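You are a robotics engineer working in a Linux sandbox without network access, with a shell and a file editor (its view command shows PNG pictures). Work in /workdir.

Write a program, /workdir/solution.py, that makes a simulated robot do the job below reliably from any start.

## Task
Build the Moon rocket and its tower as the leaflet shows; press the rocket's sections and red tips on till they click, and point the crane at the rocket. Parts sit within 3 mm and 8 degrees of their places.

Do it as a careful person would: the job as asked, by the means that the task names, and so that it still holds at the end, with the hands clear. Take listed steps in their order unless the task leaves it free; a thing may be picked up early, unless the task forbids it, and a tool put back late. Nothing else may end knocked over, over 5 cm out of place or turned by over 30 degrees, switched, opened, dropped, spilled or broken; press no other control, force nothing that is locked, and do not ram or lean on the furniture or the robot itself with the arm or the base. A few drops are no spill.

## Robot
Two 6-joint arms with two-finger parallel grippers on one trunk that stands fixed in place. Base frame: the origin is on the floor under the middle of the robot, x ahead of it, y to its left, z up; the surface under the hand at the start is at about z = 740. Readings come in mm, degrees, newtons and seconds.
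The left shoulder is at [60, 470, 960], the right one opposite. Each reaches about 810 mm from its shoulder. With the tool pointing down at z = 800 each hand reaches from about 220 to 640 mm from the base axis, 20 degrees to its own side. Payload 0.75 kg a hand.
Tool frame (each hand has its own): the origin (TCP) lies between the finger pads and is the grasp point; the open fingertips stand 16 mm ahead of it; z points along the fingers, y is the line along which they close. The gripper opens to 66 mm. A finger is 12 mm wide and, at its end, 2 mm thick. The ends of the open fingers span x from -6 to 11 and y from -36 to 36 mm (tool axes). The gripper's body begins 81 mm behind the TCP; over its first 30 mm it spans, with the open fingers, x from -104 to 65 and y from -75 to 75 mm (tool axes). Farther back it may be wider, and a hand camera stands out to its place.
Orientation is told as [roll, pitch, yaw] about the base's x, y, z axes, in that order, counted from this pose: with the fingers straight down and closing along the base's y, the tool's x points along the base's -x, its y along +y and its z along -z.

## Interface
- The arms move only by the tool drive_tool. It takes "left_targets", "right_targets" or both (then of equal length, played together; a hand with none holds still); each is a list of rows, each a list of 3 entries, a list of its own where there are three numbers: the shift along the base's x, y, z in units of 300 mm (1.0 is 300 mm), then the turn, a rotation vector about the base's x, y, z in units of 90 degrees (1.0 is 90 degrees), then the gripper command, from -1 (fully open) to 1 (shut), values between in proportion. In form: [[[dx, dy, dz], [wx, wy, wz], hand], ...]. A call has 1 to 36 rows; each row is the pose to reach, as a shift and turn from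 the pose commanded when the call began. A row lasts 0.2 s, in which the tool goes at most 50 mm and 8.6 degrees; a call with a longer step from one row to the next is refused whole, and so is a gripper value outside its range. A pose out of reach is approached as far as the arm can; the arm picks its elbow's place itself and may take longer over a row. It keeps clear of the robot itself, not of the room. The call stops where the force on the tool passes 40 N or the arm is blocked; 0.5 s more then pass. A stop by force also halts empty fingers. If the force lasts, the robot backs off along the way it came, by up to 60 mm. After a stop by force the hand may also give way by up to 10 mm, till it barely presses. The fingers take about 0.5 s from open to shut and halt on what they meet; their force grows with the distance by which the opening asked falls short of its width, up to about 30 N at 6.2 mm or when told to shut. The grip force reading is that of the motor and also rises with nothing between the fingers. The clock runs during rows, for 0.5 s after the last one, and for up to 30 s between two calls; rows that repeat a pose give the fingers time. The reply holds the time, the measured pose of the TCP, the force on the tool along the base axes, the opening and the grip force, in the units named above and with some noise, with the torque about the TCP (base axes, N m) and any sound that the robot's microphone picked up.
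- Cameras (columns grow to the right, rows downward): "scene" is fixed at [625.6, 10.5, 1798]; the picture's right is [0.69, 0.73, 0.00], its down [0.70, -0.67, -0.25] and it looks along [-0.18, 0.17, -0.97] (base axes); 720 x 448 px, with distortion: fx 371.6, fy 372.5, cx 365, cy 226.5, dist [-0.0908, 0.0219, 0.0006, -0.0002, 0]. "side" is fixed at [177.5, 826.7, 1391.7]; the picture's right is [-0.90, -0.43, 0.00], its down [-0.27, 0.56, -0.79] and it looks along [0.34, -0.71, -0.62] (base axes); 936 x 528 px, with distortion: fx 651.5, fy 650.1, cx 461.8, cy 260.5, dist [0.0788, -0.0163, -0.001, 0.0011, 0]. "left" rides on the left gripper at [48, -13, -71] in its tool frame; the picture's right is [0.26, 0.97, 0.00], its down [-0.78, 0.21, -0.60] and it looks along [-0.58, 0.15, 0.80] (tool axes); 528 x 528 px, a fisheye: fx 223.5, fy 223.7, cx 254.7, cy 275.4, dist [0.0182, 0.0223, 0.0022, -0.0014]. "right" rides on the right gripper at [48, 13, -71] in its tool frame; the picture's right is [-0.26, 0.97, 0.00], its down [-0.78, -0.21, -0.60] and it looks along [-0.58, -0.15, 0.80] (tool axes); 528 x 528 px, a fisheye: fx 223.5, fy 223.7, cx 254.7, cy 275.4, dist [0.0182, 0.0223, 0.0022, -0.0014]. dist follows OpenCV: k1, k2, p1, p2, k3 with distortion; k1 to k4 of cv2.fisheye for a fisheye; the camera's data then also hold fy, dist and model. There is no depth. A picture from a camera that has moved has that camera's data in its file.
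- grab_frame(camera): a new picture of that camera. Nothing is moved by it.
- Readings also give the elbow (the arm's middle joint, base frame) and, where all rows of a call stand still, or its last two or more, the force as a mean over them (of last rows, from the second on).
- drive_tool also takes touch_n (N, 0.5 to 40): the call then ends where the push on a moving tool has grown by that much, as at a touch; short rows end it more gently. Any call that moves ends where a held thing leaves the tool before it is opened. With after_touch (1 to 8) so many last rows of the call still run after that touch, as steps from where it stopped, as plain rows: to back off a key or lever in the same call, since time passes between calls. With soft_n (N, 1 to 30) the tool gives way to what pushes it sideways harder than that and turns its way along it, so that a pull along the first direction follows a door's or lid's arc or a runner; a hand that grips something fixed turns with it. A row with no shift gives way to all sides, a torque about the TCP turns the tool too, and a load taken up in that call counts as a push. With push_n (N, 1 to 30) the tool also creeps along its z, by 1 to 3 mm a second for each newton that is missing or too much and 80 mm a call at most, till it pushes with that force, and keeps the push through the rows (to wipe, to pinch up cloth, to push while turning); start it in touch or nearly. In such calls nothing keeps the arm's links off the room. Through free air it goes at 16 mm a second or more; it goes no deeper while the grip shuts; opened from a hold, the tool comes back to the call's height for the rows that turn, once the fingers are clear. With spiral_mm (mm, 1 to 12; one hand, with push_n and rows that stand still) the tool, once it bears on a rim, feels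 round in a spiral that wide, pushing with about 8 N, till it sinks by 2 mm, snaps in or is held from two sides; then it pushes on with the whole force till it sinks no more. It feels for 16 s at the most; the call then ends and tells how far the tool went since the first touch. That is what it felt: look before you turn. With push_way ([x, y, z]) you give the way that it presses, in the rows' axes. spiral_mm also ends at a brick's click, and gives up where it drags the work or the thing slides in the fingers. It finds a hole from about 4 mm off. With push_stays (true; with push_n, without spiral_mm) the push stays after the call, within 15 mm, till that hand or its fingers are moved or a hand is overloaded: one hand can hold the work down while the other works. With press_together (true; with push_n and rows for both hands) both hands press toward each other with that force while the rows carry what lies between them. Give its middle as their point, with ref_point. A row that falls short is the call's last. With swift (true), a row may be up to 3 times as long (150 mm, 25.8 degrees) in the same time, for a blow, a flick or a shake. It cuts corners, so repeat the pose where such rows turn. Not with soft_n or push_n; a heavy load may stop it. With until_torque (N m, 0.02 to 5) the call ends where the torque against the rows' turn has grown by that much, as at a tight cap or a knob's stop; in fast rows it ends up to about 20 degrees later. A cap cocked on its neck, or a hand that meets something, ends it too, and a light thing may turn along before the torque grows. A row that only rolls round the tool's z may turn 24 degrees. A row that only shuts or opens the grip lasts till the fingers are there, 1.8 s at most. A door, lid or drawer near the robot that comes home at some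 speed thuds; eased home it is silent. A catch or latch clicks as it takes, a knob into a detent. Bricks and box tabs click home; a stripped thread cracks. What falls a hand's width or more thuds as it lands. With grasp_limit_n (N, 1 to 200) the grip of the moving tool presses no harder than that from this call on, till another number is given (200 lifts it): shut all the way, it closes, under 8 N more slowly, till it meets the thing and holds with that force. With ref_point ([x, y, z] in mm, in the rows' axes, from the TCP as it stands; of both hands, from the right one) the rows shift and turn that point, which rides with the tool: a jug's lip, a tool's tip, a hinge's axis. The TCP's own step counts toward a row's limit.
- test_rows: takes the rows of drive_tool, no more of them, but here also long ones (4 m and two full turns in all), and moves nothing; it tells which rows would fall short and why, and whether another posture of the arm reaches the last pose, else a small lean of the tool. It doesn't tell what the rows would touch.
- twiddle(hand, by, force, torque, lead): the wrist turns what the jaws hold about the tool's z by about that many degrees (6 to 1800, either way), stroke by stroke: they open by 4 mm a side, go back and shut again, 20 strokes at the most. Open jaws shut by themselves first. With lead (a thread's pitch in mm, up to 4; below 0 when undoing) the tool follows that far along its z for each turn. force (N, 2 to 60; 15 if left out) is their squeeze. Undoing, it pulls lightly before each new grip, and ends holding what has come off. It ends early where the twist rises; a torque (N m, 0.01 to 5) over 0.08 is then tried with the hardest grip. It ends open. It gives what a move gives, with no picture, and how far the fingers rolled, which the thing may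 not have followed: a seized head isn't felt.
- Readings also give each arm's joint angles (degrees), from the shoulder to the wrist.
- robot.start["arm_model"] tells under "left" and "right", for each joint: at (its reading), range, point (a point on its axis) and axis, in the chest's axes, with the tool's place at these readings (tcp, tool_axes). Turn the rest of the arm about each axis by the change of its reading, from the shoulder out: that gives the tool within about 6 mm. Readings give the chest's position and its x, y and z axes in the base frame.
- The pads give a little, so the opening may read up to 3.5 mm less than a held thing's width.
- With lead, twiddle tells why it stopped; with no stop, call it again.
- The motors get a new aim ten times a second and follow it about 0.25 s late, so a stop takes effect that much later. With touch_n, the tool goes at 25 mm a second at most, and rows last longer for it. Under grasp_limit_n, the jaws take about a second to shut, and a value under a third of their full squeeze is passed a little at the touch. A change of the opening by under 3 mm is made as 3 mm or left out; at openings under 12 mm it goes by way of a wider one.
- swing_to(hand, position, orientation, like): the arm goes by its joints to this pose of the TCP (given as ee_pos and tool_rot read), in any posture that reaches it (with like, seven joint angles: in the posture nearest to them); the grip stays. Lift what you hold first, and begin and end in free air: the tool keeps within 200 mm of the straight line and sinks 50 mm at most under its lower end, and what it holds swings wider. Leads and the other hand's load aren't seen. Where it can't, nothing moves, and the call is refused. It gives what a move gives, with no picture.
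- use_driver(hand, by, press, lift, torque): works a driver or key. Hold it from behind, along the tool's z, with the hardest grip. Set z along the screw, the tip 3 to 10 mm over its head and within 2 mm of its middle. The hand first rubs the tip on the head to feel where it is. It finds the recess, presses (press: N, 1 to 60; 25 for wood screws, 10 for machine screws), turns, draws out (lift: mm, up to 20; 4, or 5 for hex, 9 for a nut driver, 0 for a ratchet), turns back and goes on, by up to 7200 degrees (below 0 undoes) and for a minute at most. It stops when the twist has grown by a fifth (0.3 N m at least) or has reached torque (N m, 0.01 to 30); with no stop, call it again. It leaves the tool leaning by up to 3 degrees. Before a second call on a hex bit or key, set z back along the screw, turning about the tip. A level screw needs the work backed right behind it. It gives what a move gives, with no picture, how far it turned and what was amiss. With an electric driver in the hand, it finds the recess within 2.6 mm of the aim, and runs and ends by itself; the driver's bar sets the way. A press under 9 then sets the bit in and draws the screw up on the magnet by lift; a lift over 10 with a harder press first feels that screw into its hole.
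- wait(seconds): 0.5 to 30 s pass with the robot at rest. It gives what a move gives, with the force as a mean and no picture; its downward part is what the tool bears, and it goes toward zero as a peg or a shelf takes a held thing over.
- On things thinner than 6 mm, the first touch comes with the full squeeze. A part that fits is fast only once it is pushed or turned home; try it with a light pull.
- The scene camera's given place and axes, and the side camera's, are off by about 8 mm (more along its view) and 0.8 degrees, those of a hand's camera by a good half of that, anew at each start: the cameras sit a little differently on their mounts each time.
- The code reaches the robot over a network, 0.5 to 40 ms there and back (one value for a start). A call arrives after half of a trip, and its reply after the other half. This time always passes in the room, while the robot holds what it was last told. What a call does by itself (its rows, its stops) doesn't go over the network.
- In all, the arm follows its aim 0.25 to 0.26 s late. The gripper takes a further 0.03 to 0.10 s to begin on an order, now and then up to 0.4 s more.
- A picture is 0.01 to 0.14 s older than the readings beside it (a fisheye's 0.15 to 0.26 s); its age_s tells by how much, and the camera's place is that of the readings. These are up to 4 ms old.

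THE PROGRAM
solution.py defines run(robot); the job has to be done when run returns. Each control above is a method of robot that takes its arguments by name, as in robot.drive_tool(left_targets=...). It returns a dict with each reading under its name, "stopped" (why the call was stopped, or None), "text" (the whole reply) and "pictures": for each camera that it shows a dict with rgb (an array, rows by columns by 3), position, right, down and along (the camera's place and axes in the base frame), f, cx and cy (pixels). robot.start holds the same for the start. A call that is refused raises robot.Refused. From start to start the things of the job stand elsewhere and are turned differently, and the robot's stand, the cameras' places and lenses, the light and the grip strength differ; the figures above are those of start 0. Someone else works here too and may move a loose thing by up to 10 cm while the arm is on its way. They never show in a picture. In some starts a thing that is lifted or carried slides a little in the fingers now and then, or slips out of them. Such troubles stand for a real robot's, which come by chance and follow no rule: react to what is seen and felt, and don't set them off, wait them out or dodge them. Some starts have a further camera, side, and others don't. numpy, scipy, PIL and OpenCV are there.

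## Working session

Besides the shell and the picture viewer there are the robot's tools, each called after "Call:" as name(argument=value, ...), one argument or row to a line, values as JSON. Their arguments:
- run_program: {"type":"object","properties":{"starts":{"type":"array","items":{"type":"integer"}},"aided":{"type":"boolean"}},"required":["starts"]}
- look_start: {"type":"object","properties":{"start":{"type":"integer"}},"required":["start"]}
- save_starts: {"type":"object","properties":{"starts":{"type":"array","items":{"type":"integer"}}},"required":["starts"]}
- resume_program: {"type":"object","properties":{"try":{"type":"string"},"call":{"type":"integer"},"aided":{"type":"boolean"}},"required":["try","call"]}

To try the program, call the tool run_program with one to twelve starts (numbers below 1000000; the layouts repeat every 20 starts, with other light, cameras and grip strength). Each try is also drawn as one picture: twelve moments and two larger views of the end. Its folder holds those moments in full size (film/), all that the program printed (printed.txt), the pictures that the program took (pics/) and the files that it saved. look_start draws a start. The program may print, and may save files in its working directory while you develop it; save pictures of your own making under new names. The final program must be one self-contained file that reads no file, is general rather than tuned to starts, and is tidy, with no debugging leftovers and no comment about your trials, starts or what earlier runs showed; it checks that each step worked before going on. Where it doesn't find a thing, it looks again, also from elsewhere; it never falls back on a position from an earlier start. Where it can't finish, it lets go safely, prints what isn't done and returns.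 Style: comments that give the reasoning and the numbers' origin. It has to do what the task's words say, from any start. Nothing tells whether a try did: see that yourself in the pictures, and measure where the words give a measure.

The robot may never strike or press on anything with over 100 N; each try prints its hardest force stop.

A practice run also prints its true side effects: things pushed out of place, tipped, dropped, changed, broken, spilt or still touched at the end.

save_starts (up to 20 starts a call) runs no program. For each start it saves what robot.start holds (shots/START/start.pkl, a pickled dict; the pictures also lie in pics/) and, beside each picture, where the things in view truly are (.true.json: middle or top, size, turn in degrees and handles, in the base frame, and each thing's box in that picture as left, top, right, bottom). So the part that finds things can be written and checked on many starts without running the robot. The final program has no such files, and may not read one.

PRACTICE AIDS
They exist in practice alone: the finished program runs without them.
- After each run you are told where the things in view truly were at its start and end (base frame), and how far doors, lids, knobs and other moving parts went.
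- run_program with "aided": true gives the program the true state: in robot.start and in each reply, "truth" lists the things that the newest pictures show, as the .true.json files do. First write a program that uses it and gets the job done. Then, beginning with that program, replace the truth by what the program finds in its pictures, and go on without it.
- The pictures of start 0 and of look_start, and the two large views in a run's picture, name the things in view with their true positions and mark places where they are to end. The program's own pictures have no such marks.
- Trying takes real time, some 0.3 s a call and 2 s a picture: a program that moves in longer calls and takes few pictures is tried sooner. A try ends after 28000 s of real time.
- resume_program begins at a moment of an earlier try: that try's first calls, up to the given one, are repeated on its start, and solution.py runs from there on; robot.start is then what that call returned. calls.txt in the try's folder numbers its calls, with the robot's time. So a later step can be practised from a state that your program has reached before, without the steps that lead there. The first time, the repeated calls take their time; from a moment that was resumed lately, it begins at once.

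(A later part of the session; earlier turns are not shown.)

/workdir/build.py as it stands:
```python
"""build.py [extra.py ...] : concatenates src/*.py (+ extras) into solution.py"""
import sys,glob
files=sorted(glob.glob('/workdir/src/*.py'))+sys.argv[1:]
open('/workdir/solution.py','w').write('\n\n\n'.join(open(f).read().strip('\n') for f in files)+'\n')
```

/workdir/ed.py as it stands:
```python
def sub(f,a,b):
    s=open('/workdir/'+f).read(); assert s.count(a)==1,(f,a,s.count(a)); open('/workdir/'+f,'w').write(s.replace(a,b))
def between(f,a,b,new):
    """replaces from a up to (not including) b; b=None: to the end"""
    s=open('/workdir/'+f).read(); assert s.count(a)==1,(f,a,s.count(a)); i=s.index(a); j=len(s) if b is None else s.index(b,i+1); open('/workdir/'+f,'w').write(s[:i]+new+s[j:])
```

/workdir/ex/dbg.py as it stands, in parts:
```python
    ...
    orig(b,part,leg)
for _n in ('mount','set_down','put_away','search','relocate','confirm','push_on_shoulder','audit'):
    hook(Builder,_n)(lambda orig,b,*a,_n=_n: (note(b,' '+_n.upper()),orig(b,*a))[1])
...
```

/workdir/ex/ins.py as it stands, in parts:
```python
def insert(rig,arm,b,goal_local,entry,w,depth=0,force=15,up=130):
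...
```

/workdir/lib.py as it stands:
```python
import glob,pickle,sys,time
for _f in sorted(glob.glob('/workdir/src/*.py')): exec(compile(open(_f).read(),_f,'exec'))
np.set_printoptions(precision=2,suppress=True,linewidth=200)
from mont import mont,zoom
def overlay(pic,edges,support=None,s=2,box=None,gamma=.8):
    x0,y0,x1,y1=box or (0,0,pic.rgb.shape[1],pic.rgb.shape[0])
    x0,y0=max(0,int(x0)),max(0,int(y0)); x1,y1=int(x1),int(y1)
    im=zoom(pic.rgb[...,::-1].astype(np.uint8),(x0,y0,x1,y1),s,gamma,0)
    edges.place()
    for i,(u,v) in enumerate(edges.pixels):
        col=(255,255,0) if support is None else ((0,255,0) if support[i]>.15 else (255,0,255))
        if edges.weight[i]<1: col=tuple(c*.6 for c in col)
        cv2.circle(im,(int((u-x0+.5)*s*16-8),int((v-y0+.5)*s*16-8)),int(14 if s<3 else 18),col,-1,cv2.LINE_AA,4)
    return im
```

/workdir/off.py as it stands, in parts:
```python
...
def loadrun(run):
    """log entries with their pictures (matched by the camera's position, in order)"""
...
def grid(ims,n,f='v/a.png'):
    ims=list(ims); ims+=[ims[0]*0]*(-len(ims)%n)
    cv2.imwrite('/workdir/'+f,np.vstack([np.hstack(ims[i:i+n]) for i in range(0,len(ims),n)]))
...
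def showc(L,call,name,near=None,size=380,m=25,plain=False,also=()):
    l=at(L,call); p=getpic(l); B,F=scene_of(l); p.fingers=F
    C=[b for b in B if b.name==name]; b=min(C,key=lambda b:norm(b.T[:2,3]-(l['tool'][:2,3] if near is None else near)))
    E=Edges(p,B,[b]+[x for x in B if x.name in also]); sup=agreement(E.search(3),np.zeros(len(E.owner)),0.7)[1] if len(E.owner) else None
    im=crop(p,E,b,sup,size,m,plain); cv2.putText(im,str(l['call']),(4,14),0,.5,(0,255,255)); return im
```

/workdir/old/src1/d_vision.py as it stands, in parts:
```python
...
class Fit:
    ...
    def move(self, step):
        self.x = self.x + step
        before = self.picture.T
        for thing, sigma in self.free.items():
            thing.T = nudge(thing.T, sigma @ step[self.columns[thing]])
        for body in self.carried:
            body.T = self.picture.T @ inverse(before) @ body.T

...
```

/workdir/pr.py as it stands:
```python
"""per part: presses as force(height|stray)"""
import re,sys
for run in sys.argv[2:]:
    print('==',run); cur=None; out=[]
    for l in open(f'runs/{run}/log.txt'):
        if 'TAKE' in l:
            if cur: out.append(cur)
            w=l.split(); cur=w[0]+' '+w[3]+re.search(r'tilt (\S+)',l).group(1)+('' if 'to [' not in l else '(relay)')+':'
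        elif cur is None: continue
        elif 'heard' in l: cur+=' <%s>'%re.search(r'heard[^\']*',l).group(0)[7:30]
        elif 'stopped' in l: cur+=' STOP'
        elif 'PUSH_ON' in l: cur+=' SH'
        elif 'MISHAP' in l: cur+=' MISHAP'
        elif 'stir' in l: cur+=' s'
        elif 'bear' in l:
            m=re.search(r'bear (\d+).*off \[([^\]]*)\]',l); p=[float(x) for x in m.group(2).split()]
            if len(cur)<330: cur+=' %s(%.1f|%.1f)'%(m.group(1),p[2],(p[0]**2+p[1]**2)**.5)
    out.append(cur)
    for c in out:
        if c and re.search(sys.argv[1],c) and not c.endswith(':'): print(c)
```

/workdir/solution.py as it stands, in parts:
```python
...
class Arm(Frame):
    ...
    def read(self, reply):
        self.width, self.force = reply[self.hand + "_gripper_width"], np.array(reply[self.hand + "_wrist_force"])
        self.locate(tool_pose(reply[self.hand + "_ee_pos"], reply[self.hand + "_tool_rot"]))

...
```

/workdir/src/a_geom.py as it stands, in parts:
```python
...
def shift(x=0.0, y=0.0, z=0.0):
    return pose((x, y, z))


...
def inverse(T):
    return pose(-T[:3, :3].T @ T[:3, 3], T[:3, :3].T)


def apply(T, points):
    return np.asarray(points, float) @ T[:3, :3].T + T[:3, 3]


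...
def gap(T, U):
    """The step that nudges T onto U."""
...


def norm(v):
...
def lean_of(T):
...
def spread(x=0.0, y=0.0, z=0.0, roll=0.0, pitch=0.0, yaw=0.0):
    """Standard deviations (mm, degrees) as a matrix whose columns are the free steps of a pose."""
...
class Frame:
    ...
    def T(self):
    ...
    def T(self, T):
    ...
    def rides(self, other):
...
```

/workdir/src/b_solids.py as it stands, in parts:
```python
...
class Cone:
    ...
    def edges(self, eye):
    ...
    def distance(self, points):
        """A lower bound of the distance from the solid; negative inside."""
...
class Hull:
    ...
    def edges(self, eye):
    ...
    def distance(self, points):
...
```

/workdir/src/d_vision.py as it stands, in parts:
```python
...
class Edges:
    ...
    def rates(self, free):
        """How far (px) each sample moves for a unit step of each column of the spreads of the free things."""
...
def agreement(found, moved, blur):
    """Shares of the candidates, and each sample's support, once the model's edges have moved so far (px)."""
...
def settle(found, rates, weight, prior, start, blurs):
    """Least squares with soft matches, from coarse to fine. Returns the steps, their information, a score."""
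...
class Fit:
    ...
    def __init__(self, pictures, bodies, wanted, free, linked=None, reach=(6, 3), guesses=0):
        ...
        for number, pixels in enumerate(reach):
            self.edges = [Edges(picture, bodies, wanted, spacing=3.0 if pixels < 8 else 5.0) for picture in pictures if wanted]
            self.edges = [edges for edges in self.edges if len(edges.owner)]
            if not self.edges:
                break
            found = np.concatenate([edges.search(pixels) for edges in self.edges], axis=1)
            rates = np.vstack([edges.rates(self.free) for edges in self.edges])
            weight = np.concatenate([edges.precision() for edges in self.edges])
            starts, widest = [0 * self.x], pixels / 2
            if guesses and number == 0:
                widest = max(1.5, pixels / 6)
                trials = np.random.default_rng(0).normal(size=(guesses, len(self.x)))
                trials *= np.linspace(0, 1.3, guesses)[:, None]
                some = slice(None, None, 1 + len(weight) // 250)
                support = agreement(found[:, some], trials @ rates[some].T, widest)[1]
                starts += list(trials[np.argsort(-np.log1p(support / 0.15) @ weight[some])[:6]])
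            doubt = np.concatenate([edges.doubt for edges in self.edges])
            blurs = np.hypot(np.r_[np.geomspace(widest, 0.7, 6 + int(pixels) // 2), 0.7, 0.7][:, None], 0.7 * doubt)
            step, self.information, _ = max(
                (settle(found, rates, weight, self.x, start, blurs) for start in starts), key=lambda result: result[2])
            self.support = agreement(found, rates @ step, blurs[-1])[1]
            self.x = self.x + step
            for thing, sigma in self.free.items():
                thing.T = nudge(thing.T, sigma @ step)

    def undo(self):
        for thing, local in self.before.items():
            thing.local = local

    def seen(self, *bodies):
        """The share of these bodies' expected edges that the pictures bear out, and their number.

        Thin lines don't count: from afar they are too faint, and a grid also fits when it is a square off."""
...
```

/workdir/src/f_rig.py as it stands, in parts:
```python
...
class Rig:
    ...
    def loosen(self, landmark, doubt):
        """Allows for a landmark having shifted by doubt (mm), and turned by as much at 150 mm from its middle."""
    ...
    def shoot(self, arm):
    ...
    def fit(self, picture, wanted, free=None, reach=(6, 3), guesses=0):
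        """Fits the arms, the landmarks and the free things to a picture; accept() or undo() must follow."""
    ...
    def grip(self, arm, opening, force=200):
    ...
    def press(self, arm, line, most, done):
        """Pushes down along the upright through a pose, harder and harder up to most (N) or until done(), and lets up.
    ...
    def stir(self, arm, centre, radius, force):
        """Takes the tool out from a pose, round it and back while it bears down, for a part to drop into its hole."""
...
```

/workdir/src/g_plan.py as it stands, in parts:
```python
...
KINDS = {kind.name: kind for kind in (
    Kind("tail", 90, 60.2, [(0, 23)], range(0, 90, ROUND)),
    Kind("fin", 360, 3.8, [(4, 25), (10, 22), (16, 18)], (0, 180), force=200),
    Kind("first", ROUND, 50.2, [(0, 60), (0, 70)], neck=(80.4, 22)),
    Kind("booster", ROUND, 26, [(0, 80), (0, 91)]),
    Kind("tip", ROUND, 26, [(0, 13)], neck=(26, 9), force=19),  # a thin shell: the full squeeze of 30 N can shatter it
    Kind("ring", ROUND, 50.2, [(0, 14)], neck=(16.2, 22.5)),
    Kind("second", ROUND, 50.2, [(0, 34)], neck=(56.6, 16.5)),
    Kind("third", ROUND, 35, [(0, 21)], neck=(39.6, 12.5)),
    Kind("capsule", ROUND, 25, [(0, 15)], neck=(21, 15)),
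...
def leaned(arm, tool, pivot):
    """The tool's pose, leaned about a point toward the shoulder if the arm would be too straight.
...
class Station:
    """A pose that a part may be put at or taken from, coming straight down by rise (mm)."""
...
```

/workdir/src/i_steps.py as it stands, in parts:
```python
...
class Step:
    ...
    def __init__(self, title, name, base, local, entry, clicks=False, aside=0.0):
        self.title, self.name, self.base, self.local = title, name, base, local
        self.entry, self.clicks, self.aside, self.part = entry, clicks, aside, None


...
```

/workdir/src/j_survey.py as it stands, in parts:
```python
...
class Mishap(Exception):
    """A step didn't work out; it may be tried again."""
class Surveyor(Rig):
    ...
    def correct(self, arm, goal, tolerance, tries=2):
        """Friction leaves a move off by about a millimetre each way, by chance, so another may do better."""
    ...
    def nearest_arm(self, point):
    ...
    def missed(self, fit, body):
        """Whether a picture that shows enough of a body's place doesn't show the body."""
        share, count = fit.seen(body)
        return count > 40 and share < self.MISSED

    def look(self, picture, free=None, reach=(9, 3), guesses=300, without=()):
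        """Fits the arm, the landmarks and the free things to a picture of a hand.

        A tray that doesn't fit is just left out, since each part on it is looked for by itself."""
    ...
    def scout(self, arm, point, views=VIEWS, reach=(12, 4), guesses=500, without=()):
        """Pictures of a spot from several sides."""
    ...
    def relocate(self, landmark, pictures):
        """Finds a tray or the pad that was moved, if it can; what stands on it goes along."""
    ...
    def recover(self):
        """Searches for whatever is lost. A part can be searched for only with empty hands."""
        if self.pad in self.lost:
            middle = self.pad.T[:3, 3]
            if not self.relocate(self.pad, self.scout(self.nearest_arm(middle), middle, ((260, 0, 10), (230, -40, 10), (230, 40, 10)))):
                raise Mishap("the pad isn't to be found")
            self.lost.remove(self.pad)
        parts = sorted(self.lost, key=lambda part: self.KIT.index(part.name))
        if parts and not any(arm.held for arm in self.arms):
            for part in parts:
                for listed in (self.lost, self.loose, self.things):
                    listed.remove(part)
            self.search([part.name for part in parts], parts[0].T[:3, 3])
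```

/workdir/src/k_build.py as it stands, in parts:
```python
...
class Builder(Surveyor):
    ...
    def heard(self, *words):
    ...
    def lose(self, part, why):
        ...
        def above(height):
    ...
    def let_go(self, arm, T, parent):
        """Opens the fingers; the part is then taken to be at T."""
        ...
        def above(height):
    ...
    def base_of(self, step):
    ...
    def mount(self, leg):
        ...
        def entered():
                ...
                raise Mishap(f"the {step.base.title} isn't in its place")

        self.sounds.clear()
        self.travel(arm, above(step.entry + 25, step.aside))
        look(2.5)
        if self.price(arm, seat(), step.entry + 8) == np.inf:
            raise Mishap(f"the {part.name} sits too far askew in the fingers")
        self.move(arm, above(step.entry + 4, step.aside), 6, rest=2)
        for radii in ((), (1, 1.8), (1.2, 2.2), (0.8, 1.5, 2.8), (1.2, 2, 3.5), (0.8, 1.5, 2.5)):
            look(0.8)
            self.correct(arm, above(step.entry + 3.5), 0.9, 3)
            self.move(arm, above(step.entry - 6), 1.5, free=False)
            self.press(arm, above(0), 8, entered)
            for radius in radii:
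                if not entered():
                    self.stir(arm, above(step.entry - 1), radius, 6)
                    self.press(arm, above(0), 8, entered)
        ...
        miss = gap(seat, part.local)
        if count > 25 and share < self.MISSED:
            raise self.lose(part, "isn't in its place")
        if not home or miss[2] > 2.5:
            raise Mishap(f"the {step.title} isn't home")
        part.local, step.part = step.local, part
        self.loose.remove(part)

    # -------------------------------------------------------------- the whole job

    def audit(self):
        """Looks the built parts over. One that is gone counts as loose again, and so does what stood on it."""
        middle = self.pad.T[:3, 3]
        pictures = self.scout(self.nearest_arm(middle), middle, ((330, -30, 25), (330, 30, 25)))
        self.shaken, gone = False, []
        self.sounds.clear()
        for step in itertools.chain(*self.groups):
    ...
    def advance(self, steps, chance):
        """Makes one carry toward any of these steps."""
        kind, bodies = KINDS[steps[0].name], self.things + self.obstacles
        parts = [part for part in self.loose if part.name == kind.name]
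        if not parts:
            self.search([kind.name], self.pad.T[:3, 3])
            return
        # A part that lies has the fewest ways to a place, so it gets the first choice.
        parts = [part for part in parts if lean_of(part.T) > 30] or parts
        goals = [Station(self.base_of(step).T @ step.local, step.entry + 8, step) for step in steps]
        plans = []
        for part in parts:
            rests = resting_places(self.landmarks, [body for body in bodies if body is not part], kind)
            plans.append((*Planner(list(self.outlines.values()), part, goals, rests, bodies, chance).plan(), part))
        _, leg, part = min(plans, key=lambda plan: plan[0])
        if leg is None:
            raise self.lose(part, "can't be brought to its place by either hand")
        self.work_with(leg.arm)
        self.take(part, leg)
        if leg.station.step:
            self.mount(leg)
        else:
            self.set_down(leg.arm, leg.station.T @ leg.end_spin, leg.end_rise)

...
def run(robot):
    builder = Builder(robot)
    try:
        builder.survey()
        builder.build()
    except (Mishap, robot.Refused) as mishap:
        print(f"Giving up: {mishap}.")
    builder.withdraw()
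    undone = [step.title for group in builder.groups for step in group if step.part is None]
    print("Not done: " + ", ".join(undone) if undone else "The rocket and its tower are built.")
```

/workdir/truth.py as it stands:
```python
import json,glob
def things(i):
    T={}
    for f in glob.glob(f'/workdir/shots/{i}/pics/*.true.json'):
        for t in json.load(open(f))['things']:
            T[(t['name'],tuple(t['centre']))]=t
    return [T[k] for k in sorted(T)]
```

```bash
cd /workdir; awk '$1>=219 && $1<=250' runs/028_start27/log.txt | cut -c1-250; cat off.py
```

```text
 219   550  travel right [ 464. -100.  853.] [ 2.3 -1.3 -1.2] q [ 43.  48.  56.  -3.  77. -55.] bias [ 0.1  0.1 -0.2  0.1  0.1 -0.2]
 220   550   look b 0.95/127 p 0.94/263 arm [ 0.8 -0.3 -0.3] | fin 0.88/55 [ 0.9  0.   1.2  0.   2.3 -0. ] | tail 0.93/44 [ 0.2 -0.2 -0.   0.   0.   0. ] part [ 4.3 -1.1 56.9 -2.4 -1.  -0.5] 
 221   552   move [0.1 1.4 0.9] part [ 0.   1.5 39.1  0.2  0.1  0.3] F [ 6.3  5.4 -0.5]
 222   552   look b 0.67/103 p 0.92/303 arm [-0.3  0.  -0.1] | fin 0.92/51 [-0.9 -0.  -0.2 -0.1 -1.9  0. ] | tail 0.85/27 [-0.2 -0.2  0.   0.   0.  -0. ] part [ 0.4  3.7 39.5  2.1  0.4  0.2] 
 223   554   move [-1.5  1.  -0.1] part [-1.6  1.  37.6 -0.1  0.1  0.2] F [-4.  -4.4  1.5]
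 224   554   move [-0.2  0.3 -0.1] part [-0.2  0.2 37.6 -0.1 -0.1  0.1] F [-0.4  0.3 -0.6]
 225   557   move [0.4 0.4 4.1] part [ 0.6  0.5 32.3  0.3 -0.3 -0.1] F [-1.7 -1.7  6.2]
 226   558     bear 4 trim [0. 0.] off [-0.9 -0.6 32.4 -0.1  0.  -0.2] F [0.7 0.  0.7] w 2.9
 227   559     bear 4 trim [0.7 0.5] off [-1.  -0.7 32.3 -0.1  0.  -0.2] F [-0.9 -3.  -0.6] w 2.9
 228   561     bear 4 trim [1.5 1.1] off [-0.9 -0.6 32.  -0.1  0.1 -0.2] F [-5.1 -5.8 -0.4] w 2.9
 229   562     bear 8 trim [2.2 1.6] off [-0.8 -1.4 26.9 -0.6  0.6 -0.2] F [-5.5 -4.8  0.3] w 2.9
 230   563     bear 0 trim [0. 0.] off [ 0.1 -0.5 23.7 -0.2  0.1 -0.2] F [ 5.   5.2 -0.8] w 2.9
 231   566   move [ 0.6 -0.7  1.4] part [ 0.6 -0.7  1.4 -0.1  0.1  0. ] F [ 0.2 -0.1  1.5]
 232   567   grip 19.8 -> 19.7 0.0 [-0.7 -0.2 -2.3]
 233   570   move [-0.7 -0.5 -1. ]  F [ 0.8  0.3 -2.7]
 233   570  CONFIRM
 234   570   look g 1.00/41 b 0.85/114 p 0.86/326 arm [-0.2 -0.2  0.2] | fin 0.80/90 [ 0.4  0.3  5.7  0.3 -1.1  0. ]  
 234       MISHAP the fin isn't home
 234   570 TAKE fin [ 464. -100.  767.] lean 1 right tilt 0 grip [ 4.  0. 25.] to fin
 235   572  travel right [ 464. -101.  848.] [ 0.5 -0.1  0.3] q [ 43.  48.  56.  -3.  77. -55.] bias [ 0.   0.  -0.1 -0.  -0.  -0. ]
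 236   572   look g 0.98/41 b 0.97/120 p 0.90/329 arm [-0.3 -0.3  0.2] | fin 0.75/88 [ 2.3 -2.5  0.  -4.8  0.   0.8]  
 237   574   move [-0.2  0.3  0.6]  F [-7.1 -6.2  0.6]
 238   574   look g 0.98/43 b 0.75/114 p 0.83/293 arm [-0.   0.1 -0.3] | fin 0.69/110 [ 0.6  0.5  0.   1.1  0.  -0.1]  
 239   577   move [0.8 1.1 1.4]  F [0.7 1.3 1.9]
 240   577   look g 1.00/42 b 0.98/97 p 0.86/260 arm [ 0.4 -0.   0.1] | fin 0.74/99 [ 0.8 -0.1  0.   0.2  0.  -0.1]  
 241   578   move [ 0.6  0.3 -1.3]  F [ 4.7  4.6 -2.2]
 242   579   grip 0 -> 2.9 32.9 [ 0.8 -0.4  2.1]
 243   581   move [0.3 0.2 0.8] part [ 0.8 -3.7 26.4 -1.6  2.5  0.8] F [ 1.2  2.2 -1.9]
 244   581   look b 0.71/115 p 0.95/241 arm [ 0.2 -0.  -0.2] | fin 0.94/47 [-1.5  0.2  1.1  0.2 -2.4  0.1] part [ 0.8 -0.7 25.1  0.8  2.7  0.6] 
 244   581  MOUNT
 245   584  travel right [ 465. -102.  854.] [-1.3  1.   1.2] q [ 44.  48.  54.  -3.  80. -56.] bias [ 0.   0.1 -0.1 -0.3  0.1  0.1]
 246   584   look b 0.93/127 p 0.97/272 arm [-0.1 -0.   0.3] | fin 0.96/43 [-0.2  0.1 -0.2 -0.1 -0.5  0.3] | tail 0.89/41 [ 0.3  0.8 -0.1  0.   0.   0. ] part [-1.6  3.9 60.7  0.8  0.1  0.1] 
 247   585   move [0.8 0.1 1.5] part [ 0.8  0.1 39.7 -0.  -0.1 -0.3] F [-0.1  0.3  1.3]
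 248   585   look b 0.94/120 p 0.94/251 arm [-0.1 -0.1 -0.1] | fin 0.98/46 [-0.2 -0.  -0.  -0.  -0.2  0.1] | tail 0.73/15 [ 0.   0.2 -0.   0.   0.  -0. ] part [ 1.   2.2 39.8  0.3 -0.2 -0.4] 
 249   586   move [-0.1 -1.7  0.3] part [-0.1 -1.9 38.  -0.2  0.   0. ] F [ 0.5  0.8 -1.4]
 250   587   move [1.1 0.1 0.1] part [ 1.3  0.1 37.8  0.1 -0.3 -0.1] F [-5.2 -5.5  0.6]
from lib import *
def loadlog(run): return pickle.load(open(f'/workdir/runs/{run}/log.pkl','rb'))
def pic(l): p=Picture(l['pic']); p.T=l['T']; return p
def rect(p,T,x0,x1,z0,z1,s=5,face=True,gamma=.7,grid=10,y=0,plan=False):
    """picture on the plane through T's z axis that faces the camera (or its xz plane)"""
    if face: e=apply(inverse(T),p.T[:3,3]); T=T@turn('z',bearing(e)+90)
    X,Z=np.meshgrid(np.arange(x0,x1,1/s),np.arange(z1,z0,-1/s))
    uv=p.project(apply(T,np.stack([X,Z,X*0+y] if plan else [X,X*0+y,Z],-1))).astype(np.float32)
    im=cv2.remap(p.rgb[...,::-1],uv[...,0],uv[...,1],cv2.INTER_CUBIC); im=(255*np.clip(im/255,0,1)**gamma).astype(np.uint8)
    for x in range(-(-x0//grid)*grid,x1,grid):
        u=int((x-x0)*s); cv2.putText(im,str(x),(u-8,10),0,.35,(0,255,255))
        for z in range(-(-z0//grid)*grid,z1,grid): cv2.drawMarker(im,(u,int((z1-z)*s)),(255,255,0),0,4)
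    for z in range(-(-z0//grid)*grid,z1,grid): cv2.putText(im,str(z),(0,int((z1-z)*s)+3),0,.35,(0,255,255))
    return im
import json
def loadrun(run):
    """log entries with their pictures (matched by the camera's position, in order)"""
    L=pickle.load(open(f'/workdir/runs/{run}/log.pkl','rb'))
    J=[(f,json.load(open(f))) for f in sorted(glob.glob(f'/workdir/runs/{run}/pics/*.json'),key=lambda f:int(f.split('/')[-1].split('_')[0])) if not f.endswith('true.json')]
    J=[(f,j) for f,j in J if 'position' in j and ('left' in f.split('/')[-1] or 'right' in f.split('/')[-1])]; k=0
    for l in L:
        for i in list(range(k,len(J)))+list(range(k)):
            if norm(np.array(J[i][1]['position'])-l['pic']['position'])<.06: l['file']=J[i][0][:-5]+'.png'; k=i; break
        else: l['file']=None
    return L
def getpic(l):
    p=Picture({**l['pic'],'rgb':cv2.imread(l['file'])[...,::-1]}); p.T=l['T']; return p
def shape_of(n): return SHAPES[n] if n in SHAPES else pad_shape() if n=='pad' else tray_shape(n.split()[0])
def scene_of(l):
    B=[Body(n,shape_of(n),T) for n,T,h in l['bodies']]
    F=[Body('finger',s,l['tool']@shift(0,side*l['width']/2,0)) for side in (-1,1) for s in finger_shapes(side)]
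    return B,F
def at(L,call): return min(L,key=lambda l:abs(l['call']-call))
def crop(p,E,body,sup=None,size=420,m=25,plain=False):
    px=p.project(apply(body.T,np.vstack([s.corners for s in body.shape.solids]))); c=(px.min(0)+px.max(0))/2; r=int((px.max(0)-px.min(0)).max()/2+m)
    x0,y0=int(np.clip(c[0]-r,0,max(0,528-2*r))),int(np.clip(c[1]-r,0,max(0,528-2*r))); s=size/(2*r)
    im=cv2.resize((255*(p.rgb[y0:y0+2*r,x0:x0+2*r,::-1]/255)**.8).astype(np.uint8),(size,size),interpolation=cv2.INTER_CUBIC)
    if E is not None and not plain:
        E.place()
        for i,(u,v) in enumerate(E.pixels):
            col=(255,255,0) if sup is None else ((0,255,0) if sup[i]>.15 else (255,0,255))
            if E.weight[i]<1: col=tuple(c*.6 for c in col)
            cv2.circle(im,(int((u-x0+.5)*s*16-8),int((v-y0+.5)*s*16-8)),20,col,-1,cv2.LINE_AA,4)
    return im
def grid(ims,n,f='v/a.png'):
    ims=list(ims); ims+=[ims[0]*0]*(-len(ims)%n)
    cv2.imwrite('/workdir/'+f,np.vstack([np.hstack(ims[i:i+n]) for i in range(0,len(ims),n)]))
def load(f): return Picture({**json.load(open(f[:-4]+'.json')),'rgb':cv2.imread(f)[...,::-1]})
def gmap(v,n):
    g=v.gain[PAINT[n]].reshape(v.size); return (np.dstack([np.maximum(-g,0)*.6,np.maximum(g,0),np.maximum(g,0)])*255).astype(np.uint8)
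def show(L,call,names=None,size=528):
    l=at(L,call); p=getpic(l); B,F=scene_of(l); p.fingers=F
    W=[b for b in B if names is None or any(b.name.startswith(n) for n in names)]
    E=Edges(p,B,W); sup=agreement(E.search(3),np.zeros(len(E.owner)),0.7)[1]
    im=overlay(p,E,sup,s=size/528) if size!=528 else overlay(p,E,sup,s=1)
    cv2.putText(im,str(l['call']),(4,14),0,.5,(0,255,255)); return im
def showc(L,call,name,near=None,size=380,m=25,plain=False,also=()):
    l=at(L,call); p=getpic(l); B,F=scene_of(l); p.fingers=F
    C=[b for b in B if b.name==name]; b=min(C,key=lambda b:norm(b.T[:2,3]-(l['tool'][:2,3] if near is None else near)))
    E=Edges(p,B,[b]+[x for x in B if x.name in also]); sup=agreement(E.search(3),np.zeros(len(E.owner)),0.7)[1] if len(E.owner) else None
    im=crop(p,E,b,sup,size,m,plain); cv2.putText(im,str(l['call']),(4,14),0,.5,(0,255,255)); return im
```

```bash
cd /workdir; export OMP_NUM_THREADS=1; cat > /tmp/t.py <<'E'
import sys; sys.path.insert(0,'/workdir')
from off import *
L=loadrun('028_start27'); M=loadrun('028_start43')
ims=[showc(L,234,'fin',size=380,also=('tail',)),showc(L,234,'fin',size=380,plain=True),showc(L,668,'escape',size=380,m=45,also=('capsule','third')),showc(L,668,'escape',size=380,m=45,plain=True)]
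grid(ims,2)
E
python /tmp/t.py; awk '$1>=262 && $1<=274' runs/028_start27/log.txt | cut -c1-250 | tail -6;  awk '$1>=640 && $1<=668' runs/028_start27/log.txt | grep look | cut -c1-250; grep -A1 CONFIRM runs/028*/log.txt | grep look | sed 's/.*start\([0-9]*\).*|/\1/' | cut -c1-70 | column -c 220
```

```text
 271   616   grip 19.8 -> 19.7 0.2 [ 1.2  1.  -0.3]
 272   619   move [-0.3 -0.6 -0.4]  F [-0.4 -0.5 -3.1]
 272   619  CONFIRM
 273   619   look g 1.00/43 b 0.97/125 p 0.87/303 arm [ 0.2 -0.6  0.2] | fin 0.84/40 [-0.8 -0.1  1.  -0.2  0.7  0. ]  
 274   627  travel right [ 280. -520. 1040.] [-0.5  0.8  1.4] q [-12. -25. 118.  -2.  87.  -8.] bias [ 0.1  0.1 -0.  -0.1 -0.   0. ]
 274   627 TAKE fin [370. 287. 744.] lean 1 left tilt 0 grip [ 4.  0. 25.] to [383.  49. 740.]
 640  1256   look b 0.90/106 arm [ 0.  0. -0.] | escape 0.93/61 [ 1.3  0.1  0.   0.1 -0.4  0. ]  
 643  1266   look g 0.85/75 b 0.95/36 p 0.96/102 arm [ 1.  -0.6 -0.1] | escape 0.93/53 [-0.3  0.   0.1  0.2  0.4  0.1] | capsule 0.95/6 [0.1 0.2 0.  0.  0.  0. ] part [-1.7  0.1 32.3  0.2 -0.1  0.2] 
 645  1268   look g 0.81/80 b 0.92/37 p 0.97/118 arm [-0.1 -0.3  0.2] | escape 0.92/52 [-0.   0.  -0.4  0.  -0.4  0. ] | capsule 0.69/13 [0. 0. 0. 0. 0. 0.] part [-0.3  1.  12.5  0.3  0.2  0. ] 
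 668  1298   look g 0.84/78 b 0.94/32 p 0.96/131 arm [ 0.8 -0.7  1.8] | escape 0.86/41 [ 0.2 -0.2  5.4  0.1  0.5  0. ]  bash: column: command not found
```

View /workdir/v/a.png

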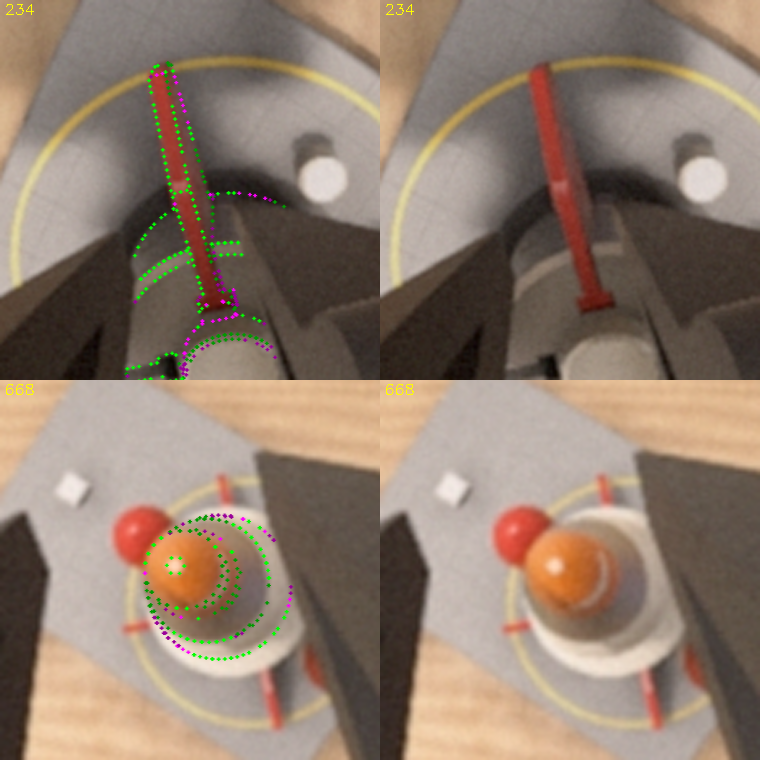

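```bash
cd /workdir; grep -B3 MISHAP runs/028_start26/log.txt | cut -c1-230 | tail -32; cat tplan.py
```

```text
 393   747 TAKE ring [ 348. -154.  744.] lean 0 left tilt 34 grip [ 0.  0. 14.] to black ring
 394   753  travel left [ 347. -152.  816.] [-0.2 -2.4 15.5] q [-65.  57.  48.  -1.  39.  -3.] bias [-0.1  0.8 -0.4  0.7  0.4 -0.6]
 395   753   look b 0.88/241 arm [ 0.2 -0.1 -1.7] | ring 0.15/188 [3.  1.4 0.  0.  0.  0. ]  
 395       MISHAP the ring isn't where it was
--
 421   818     missed pad 0.33/150
 421   818   look g 0.82/118 MOVED[-1.1 -2.1 -0.2] p 0.35/150 arm [0.  0.5 0.8] | ring 0.36/197 [ 1.8  0.2  3.5 -0.   5.8  0. ] | first 0.44/280 [0.2 0.1 0.3 0.  0.  0. ] part [-1.6  0.8 30.5 -5.3  3.5 -0.5] 
 421   818   look g 0.82/118 p 0.36/149 arm [ 0.  0. -0.] | ring 0.43/169 [ 1.8  0.2  3.5 -0.   5.8  0. ] | first 0.42/281 [-0.1  0.1  0.3  0.   0.   0. ] part [-1.4  0.8 30.2 -5.2  3.5 -0.5] 
 421       MISHAP the ring has shifted in the fingers
--
 501   960     missed pad 0.35/81
 501   960   look g 0.88/105 arm [-0.  -0.9  1.5] | second 0.84/284 [-0.3  0.1  1.3 -0.2 -0.3  0.3] | ring 0.89/174 [ 0.1 -0.1 -0.1  0.   0.  -0. ] part [-0.7 -0.6 35.1 -0.   0.4 -0.1] LOST ['pad']
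 501   960   look g 0.88/105 arm [-0.  -0.9  1.5] | second 0.84/284 [-0.3  0.1  1.3 -0.2 -0.3  0.3] | ring 0.89/174 [ 0.1 -0.1 -0.1  0.   0.  -0. ] part [-0.7 -0.6 35.1 -0.   0.4 -0.1] LOST ['pad']
 501       MISHAP the pad has been moved
--
 766  1411     missed pad 0.31/271
 766  1411   look g 0.88/69 b 0.94/71 arm [-0.1  0.3 -0.1] | tower 0.85/271 [-0.  -0.  -0.6  0.2 -0.3  0.2] part [-0.9  0.2 16.9  0.1 -0.5  0.3] LOST ['pad']
 766  1411   look g 0.88/69 b 0.94/71 arm [-0.1  0.3 -0.1] | tower 0.85/271 [-0.  -0.  -0.6  0.2 -0.3  0.2] part [-0.9  0.2 16.9  0.1 -0.5  0.3] LOST ['pad']
 766       MISHAP the pad has been moved
--
 788  1461   look g 0.97/131 b 1.00/77 arm [-0.1  0.5  0.1]  LOST ['pad']
 788  1461  RELOCATE
           FIND pad 0.39 [424.  84. 740.] yaw -169 lean 0 views 3 cpu 1.5
 788       MISHAP the pad isn't to be found
from lib import *
from truth import things
KEY={'tail section':'tail','red tail fin':'fin','first stage':'first','strap-on booster':'booster','black interstage ring':'ring','second stage':'second','third stage':'third','silver capsule':'capsule','tower section':'tower','yellow crane':'crane'}
def world(i,rng):
    TT=things(i); g=lambda n:[t for t in TT if n in t['name']]
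    tr=g('pad')[0]; pad=Body('pad',pad_shape(),upright(*tr['centre'][:2],740,tr['yaw']))
    a=g('first')[0]; b=g('second')[0]
    trays=[Body('green',tray_shape('green'),upright(*a['centre'][:2],740,a['yaw']+90)@shift(-92,-62)),Body('blue',tray_shape('blue'),upright(*b['centre'][:2],740,b['yaw']+90)@shift(-92,-62))]
    parts=[]
    rel={'tail':[(0,66,-90)],'fin':[(x,y,-90) for x in(-108,-67) for y in(48,-48)],'first':[(92,62,0)],'booster':[(95,-13,0),(95,-73,0)],'tip':[(3,-13,0),(3,-73,0)],
         'ring':[(-92,62,0)],'second':[(92,62,0)],'third':[(0,70,0)],'capsule':[(-92,-12,0)],'escape':[(-92,-76,0)],'tower':[(95,-15,0),(95,-75,0)]}
    for k,l in rel.items():
        for x,y,yaw in l: parts.append(Body(k,SHAPES[k],trays[k not in('tail','fin','first','booster','tip')].T@upright(x,y,4,yaw)))
    c=g('crane'); parts.append(Body('crane',SHAPES['crane'],upright(*c[0]['centre'][:2],744,c[0]['yaw'])))
    t=[p for p in parts if p.name=='tip'][rng.integers(2)]; t.T=t.T@upright(0,0,13,rng.uniform(0,360))@turn('y',95)@shift(0,0,-13)
    return pad,trays,parts
if __name__=='__main__':
  for i in map(int,sys.argv[1:]):
    s=pickle.load(open(f'shots/{i}/start.pkl','rb')); arms=[Arm(h,s) for h in('left','right')]; O=[Outline(a) for a in arms]
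    pad,trays,parts=world(i,np.random.default_rng(i)); loose=list(parts); out=[]; t0=time.time()
    for group in leaflet_steps():
        for _ in group:
            todo=[st for st in group if st.part is None]; k=KINDS[todo[0].name]
            c=[p for p in loose if p.name==k.name]; c=[p for p in c if lean_of(p.T)>30] or c
            goals=[Station((st.base.part if st.base else pad).T@st.local,st.entry+8,st) for st in todo]
            R=[]
            for p in c[:2]:
                rests=resting_places([pad]+trays,[x for x in [pad]+parts if x is not p],k)
                P=Planner(O,p,goals,rests,[pad]+trays+parts); R.append((*P.plan(),p,P))
            cost,leg,p,P=min(R,key=lambda r:r[0])
            if leg is None: out.append(k.name+':FAIL'); st=todo[0]
            else:
                st=P.stations[P.series[-1][0]].step
                out.append('%s:%.1f'%(k.name[:4],cost-4)+''.join('%s%+d'%('LR'[a],round(bearing([-k.holds[h][2,2],(k.holds[h][:3,2]@np.cross(k.holds[h][:3,1],(0,0,1)))]))) for _,a,h,_ in P.series[::2])+('' if P.tested.sum()<300 else '#%d'%P.tested.sum()))
            st.part=p; p.T=(st.base.part if st.base else pad).T@st.local; loose.remove(p)
    print(i,'%.0fs'%(time.time()-t0),' '.join(out),flush=True)
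```

```bash
cd /workdir; cp -r src old/src_031; cat > /tmp/e.py <<'E'
import sys; sys.path.insert(0,'/workdir')
from ed import *
# --- Fit restarts
between('src/d_vision.py','''            starts, widest = [0 * self.x], pixels / 2
''','''            self.support = agreement''','''            doubt = np.concatenate([edges.doubt for edges in self.edges])
            guessing = guesses and number == 0
            widest = max(1.5, pixels / 6) if guessing else pixels / 2
            blurs = np.hypot(np.r_[np.geomspace(widest, 0.7, 6 + int(pixels) // 2), 0.7, 0.7][:, None], 0.7 * doubt)
            # Where all is about right as it is, a wide blur may only lure the fit away to other edges.
            results = [settle(found, rates, weight, self.x, 0 * self.x, blurs[first:]) for first in (0, -4)]
            # All is guessed at once, then the free things alone, whose few edges count for little beside the others'.
            for kept in {0, ends[0]} - {ends[-1]} if guessing else ():
                trials = np.random.default_rng(0).normal(size=(guesses, len(self.x))) * np.linspace(0, 1.3, guesses)[:, None]
                trials[:, :kept] = max(results, key=lambda result: result[2])[0][:kept]
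                some = slice(None, None, 1 + len(weight) // 250)
                support = agreement(found[:, some], trials @ rates[some].T, widest)[1]
                results += [settle(found, rates, weight, self.x, start, blurs)
                            for start in trials[np.argsort(-np.log1p(support / 0.15) @ weight[some])[:5]]]
            step, self.information, _ = max(results, key=lambda result: result[2])
''')
sub('src/d_vision.py','for kept in {0, ends[0]} - {ends[-1]} if guessing else ():','for kept in sorted({0, ends[0]} - {ends[-1]}) if guessing else ():')
# --- glare
sub('src/j_survey.py','''        """Whether a picture that shows enough of a body's place doesn't show the body."""
        share, count = fit.seen(body)
        return count > 40 and share < self.MISSED
''','''        """Whether a picture that shows enough of a body's place doesn't show the body.

        Glare can wipe out a flat thing's edges, so what is built on it may vouch for it."""
        share, count = fit.seen(body)
        built = [thing for thing in self.things if thing.rides(body) and thing not in self.loose]
        return count > 40 and max(share, fit.seen(*built)[0]) < self.MISSED
''')
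between('src/j_survey.py','''        if self.pad in self.lost:
            middle''','''        parts = sorted(self.lost''','''        if self.pad in self.lost:
            self.lost.remove(self.pad)  # it may show again from elsewhere
            middle = self.pad.T[:3, 3]
            pictures = self.scout(self.nearest_arm(middle), middle, ((260, 0, 10), (230, -40, 10), (230, 40, 10)))
            if self.pad in self.lost:
                if not self.relocate(self.pad, pictures):
                    raise Mishap("the pad isn't to be found")
                self.lost.remove(self.pad)
''')
# --- necks
for a,b in (('neck=(80.4, 22)','neck=(80.4, 27)'),('neck=(16.2, 22.5)','neck=(16.2, 27)'),('neck=(56.6, 16.5)','neck=(56.6, 21)'),('neck=(39.6, 12.5)','neck=(39.6, 17)')): sub('src/g_plan.py',a,b)
between('src/k_build.py','''        for radii in ((), (1, 1.8)''','''    # -------------------------------------------------------------- the whole job''','''        for radii in ((1.2,), (1.2, 2.2), (1.5, 2.5, 3.2), (0.8, 1.8, 2.8), (1.2, 2.2, 3.5)):
            look(0.8)
            self.correct(arm, above(step.entry + 3.5), 0.9, 3)
            self.move(arm, above(step.entry - 6), 1.5, free=False)
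            self.press(arm, above(0), 8, entered)
            for radius in radii:
                if not entered():
                    self.stir(arm, above(step.entry - 1), radius, 6)
                    self.press(arm, above(0), 8, entered)
            if entered() and height() > 4.1:
                self.move(arm, above(0), 2.5, free=False)
                self.press(arm, above(0), 16, lambda: height() < 3.5)
            # The fits are loose: what is left of the way, the part slides by its own weight.
            if height() < (5.5 if step.entry > 9.5 else 4.5):
                break
            self.move(arm, above(step.entry + 6), 3, rest=2, free=False)
        else:
            raise Mishap(f"the {step.title} didn't find its seat")
        self.loosen(self.pad, 0.7)
        tool = above(0)
        self.let_go(arm, seat(), base)
        if step.clicks:
            self.press_home(arm, part, tool)
        self.move(arm, leaned(arm, shift(0, 0, leg.end_rise) @ tool, part.T[:3, 3] + (0, 0, leg.end_rise)), 5, rest=2)
        self.confirm(arm, part, step)

    def clicked(self):
        return self.heard("snap", "click")

    def press_home(self, arm, part, tool):
        """Presses a part on till it clicks: with the fingertips on its shoulder, since the pads slide at 15 N or so."""
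        kind = KINDS[part.name]
        height, opening = kind.neck
        grasp = inverse(part.T) @ tool
        finger = apply(grasp, self.outlines[arm].finger + (0, opening / 2, 0))
        lowest = finger[norm(finger[:, :2]) < kind.width / 2 + 2, 2].min(initial=height)
        play = max(kind.shape.distance(np.array([(0, opening / 2, height + 3.5)]))[0], 0)

        def poised(clear):
            place = shift(0, 0, height + clear - lowest) @ part.T
            return leaned(arm, place @ grasp, place[:3, 3])

        for _ in range(3):
            if self.clicked():
                break
            self.move(arm, poised(3.5), 5, rest=2)
            self.look(self.shoot(arm), {part: spread(0.5, 0.5, 0.5)})
            self.correct(arm, poised(3.5), 1.2, 3)
            self.grip(arm, opening, kind.force - 3)
            if play:
                self.move(arm, poised(-1.5), 1.5, free=False)
            # Pushing down from wherever the fingertips have landed bends the stack least, unless they hold its neck aside.
            aside = (inverse(arm.T) @ poised(0) @ shift(z=0))[1, 3]
            line = arm.T @ shift(y=aside - np.clip(aside, -play, play))
            self.press(arm, line, self.HARDEST, lambda: self.clicked() or arm.T[2, 3] < poised(-7.5)[2, 3])
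            self.grip(arm, kind.opening)

    def confirm(self, arm, part, step):
        """Looks whether a part that was let go is in its place; if not, it counts as loose again.

        From above, a picture tells a height only to some 5 mm; the finer test was the one by touch."""
        seat = part.local
        share, count = self.look(self.shoot(arm), {part: spread(1, 1, 3, 1, 1)}, (14, 3), 600).seen(part)
        if count > 25 and share < self.MISSED:
            raise self.lose(part, "isn't in its place")
        if step.clicks and self.clicked():
            step.fast = True
        elif gap(seat, part.local)[2] > 7:
            raise Mishap(f"the {step.title} isn't home")
        part.local, step.part = step.local, part
        self.loose.remove(part)

''')
sub('src/k_build.py',' @ poised(0) @ shift(z=0))[1, 3]',' @ poised(0))[1, 3]')
sub('src/i_steps.py','self.entry, self.clicks, self.aside, self.part = entry, clicks, aside, None','self.entry, self.clicks, self.aside = entry, clicks, aside\n        self.part, self.fast = None, False  # what is in this place, and whether it has clicked')
sub('src/k_build.py','''        # A part that lies has the fewest ways to a place, so it gets the first choice.
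        parts = [part for part in parts if lean_of(part.T) > 30] or parts
        goals = [Station(self.base_of(step).T @ step.local, step.entry + 8, step) for step in steps]
''','''        goals = [Station(self.base_of(step).T @ step.local, step.entry + 8, step) for step in steps]
        # A part that blocks a place must go first. One that lies has the fewest ways to a place, so it gets first choice.
        parts = [part for part in parts if any(norm((part.T - goal.T)[:3, 3]) < 25 for goal in goals)] \\
            or [part for part in parts if lean_of(part.T) > 30] or parts
''')
sub('src/k_build.py','''    undone = [step.title for group in builder.groups for step in group if step.part is None]
''','''    undone = [step.title + (" (no click was heard)" if step.part else "")
              for step in itertools.chain(*builder.groups) if step.part is None or step.clicks and not step.fast]
''')
sub('ex/dbg.py',"'push_on_shoulder'","'press_home'")
sub('pr.py',"'PUSH_ON'","'PRESS_HOME'")
E
python /tmp/e.py && python build.py ex/dbg.py && cat lib.py
```

```text
import glob,pickle,sys,time
for _f in sorted(glob.glob('/workdir/src/*.py')): exec(compile(open(_f).read(),_f,'exec'))
np.set_printoptions(precision=2,suppress=True,linewidth=200)
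from mont import mont,zoom
def overlay(pic,edges,support=None,s=2,box=None,gamma=.8):
    x0,y0,x1,y1=box or (0,0,pic.rgb.shape[1],pic.rgb.shape[0])
    x0,y0=max(0,int(x0)),max(0,int(y0)); x1,y1=int(x1),int(y1)
    im=zoom(pic.rgb[...,::-1].astype(np.uint8),(x0,y0,x1,y1),s,gamma,0)
    edges.place()
    for i,(u,v) in enumerate(edges.pixels):
        col=(255,255,0) if support is None else ((0,255,0) if support[i]>.15 else (255,0,255))
        if edges.weight[i]<1: col=tuple(c*.6 for c in col)
        cv2.circle(im,(int((u-x0+.5)*s*16-8),int((v-y0+.5)*s*16-8)),int(14 if s<3 else 18),col,-1,cv2.LINE_AA,4)
    return im
```

```bash
cd /workdir; python - <<'E'
from ed import *
sub('src/k_build.py','if height() < (5.5 if step.entry > 9.5 else 4.5):','if entered() and height() < 5.5:')
E
python build.py ex/dbg.py && python -c "import ast;ast.parse(open('solution.py').read())"; (OMP_NUM_THREADS=1 nohup python tplan.py 0 4 7 8 9 10 11 12 13 14 15 16 17 18 19 > /tmp/tplan.txt 2>&1 &)
```

```text
(no output)
```

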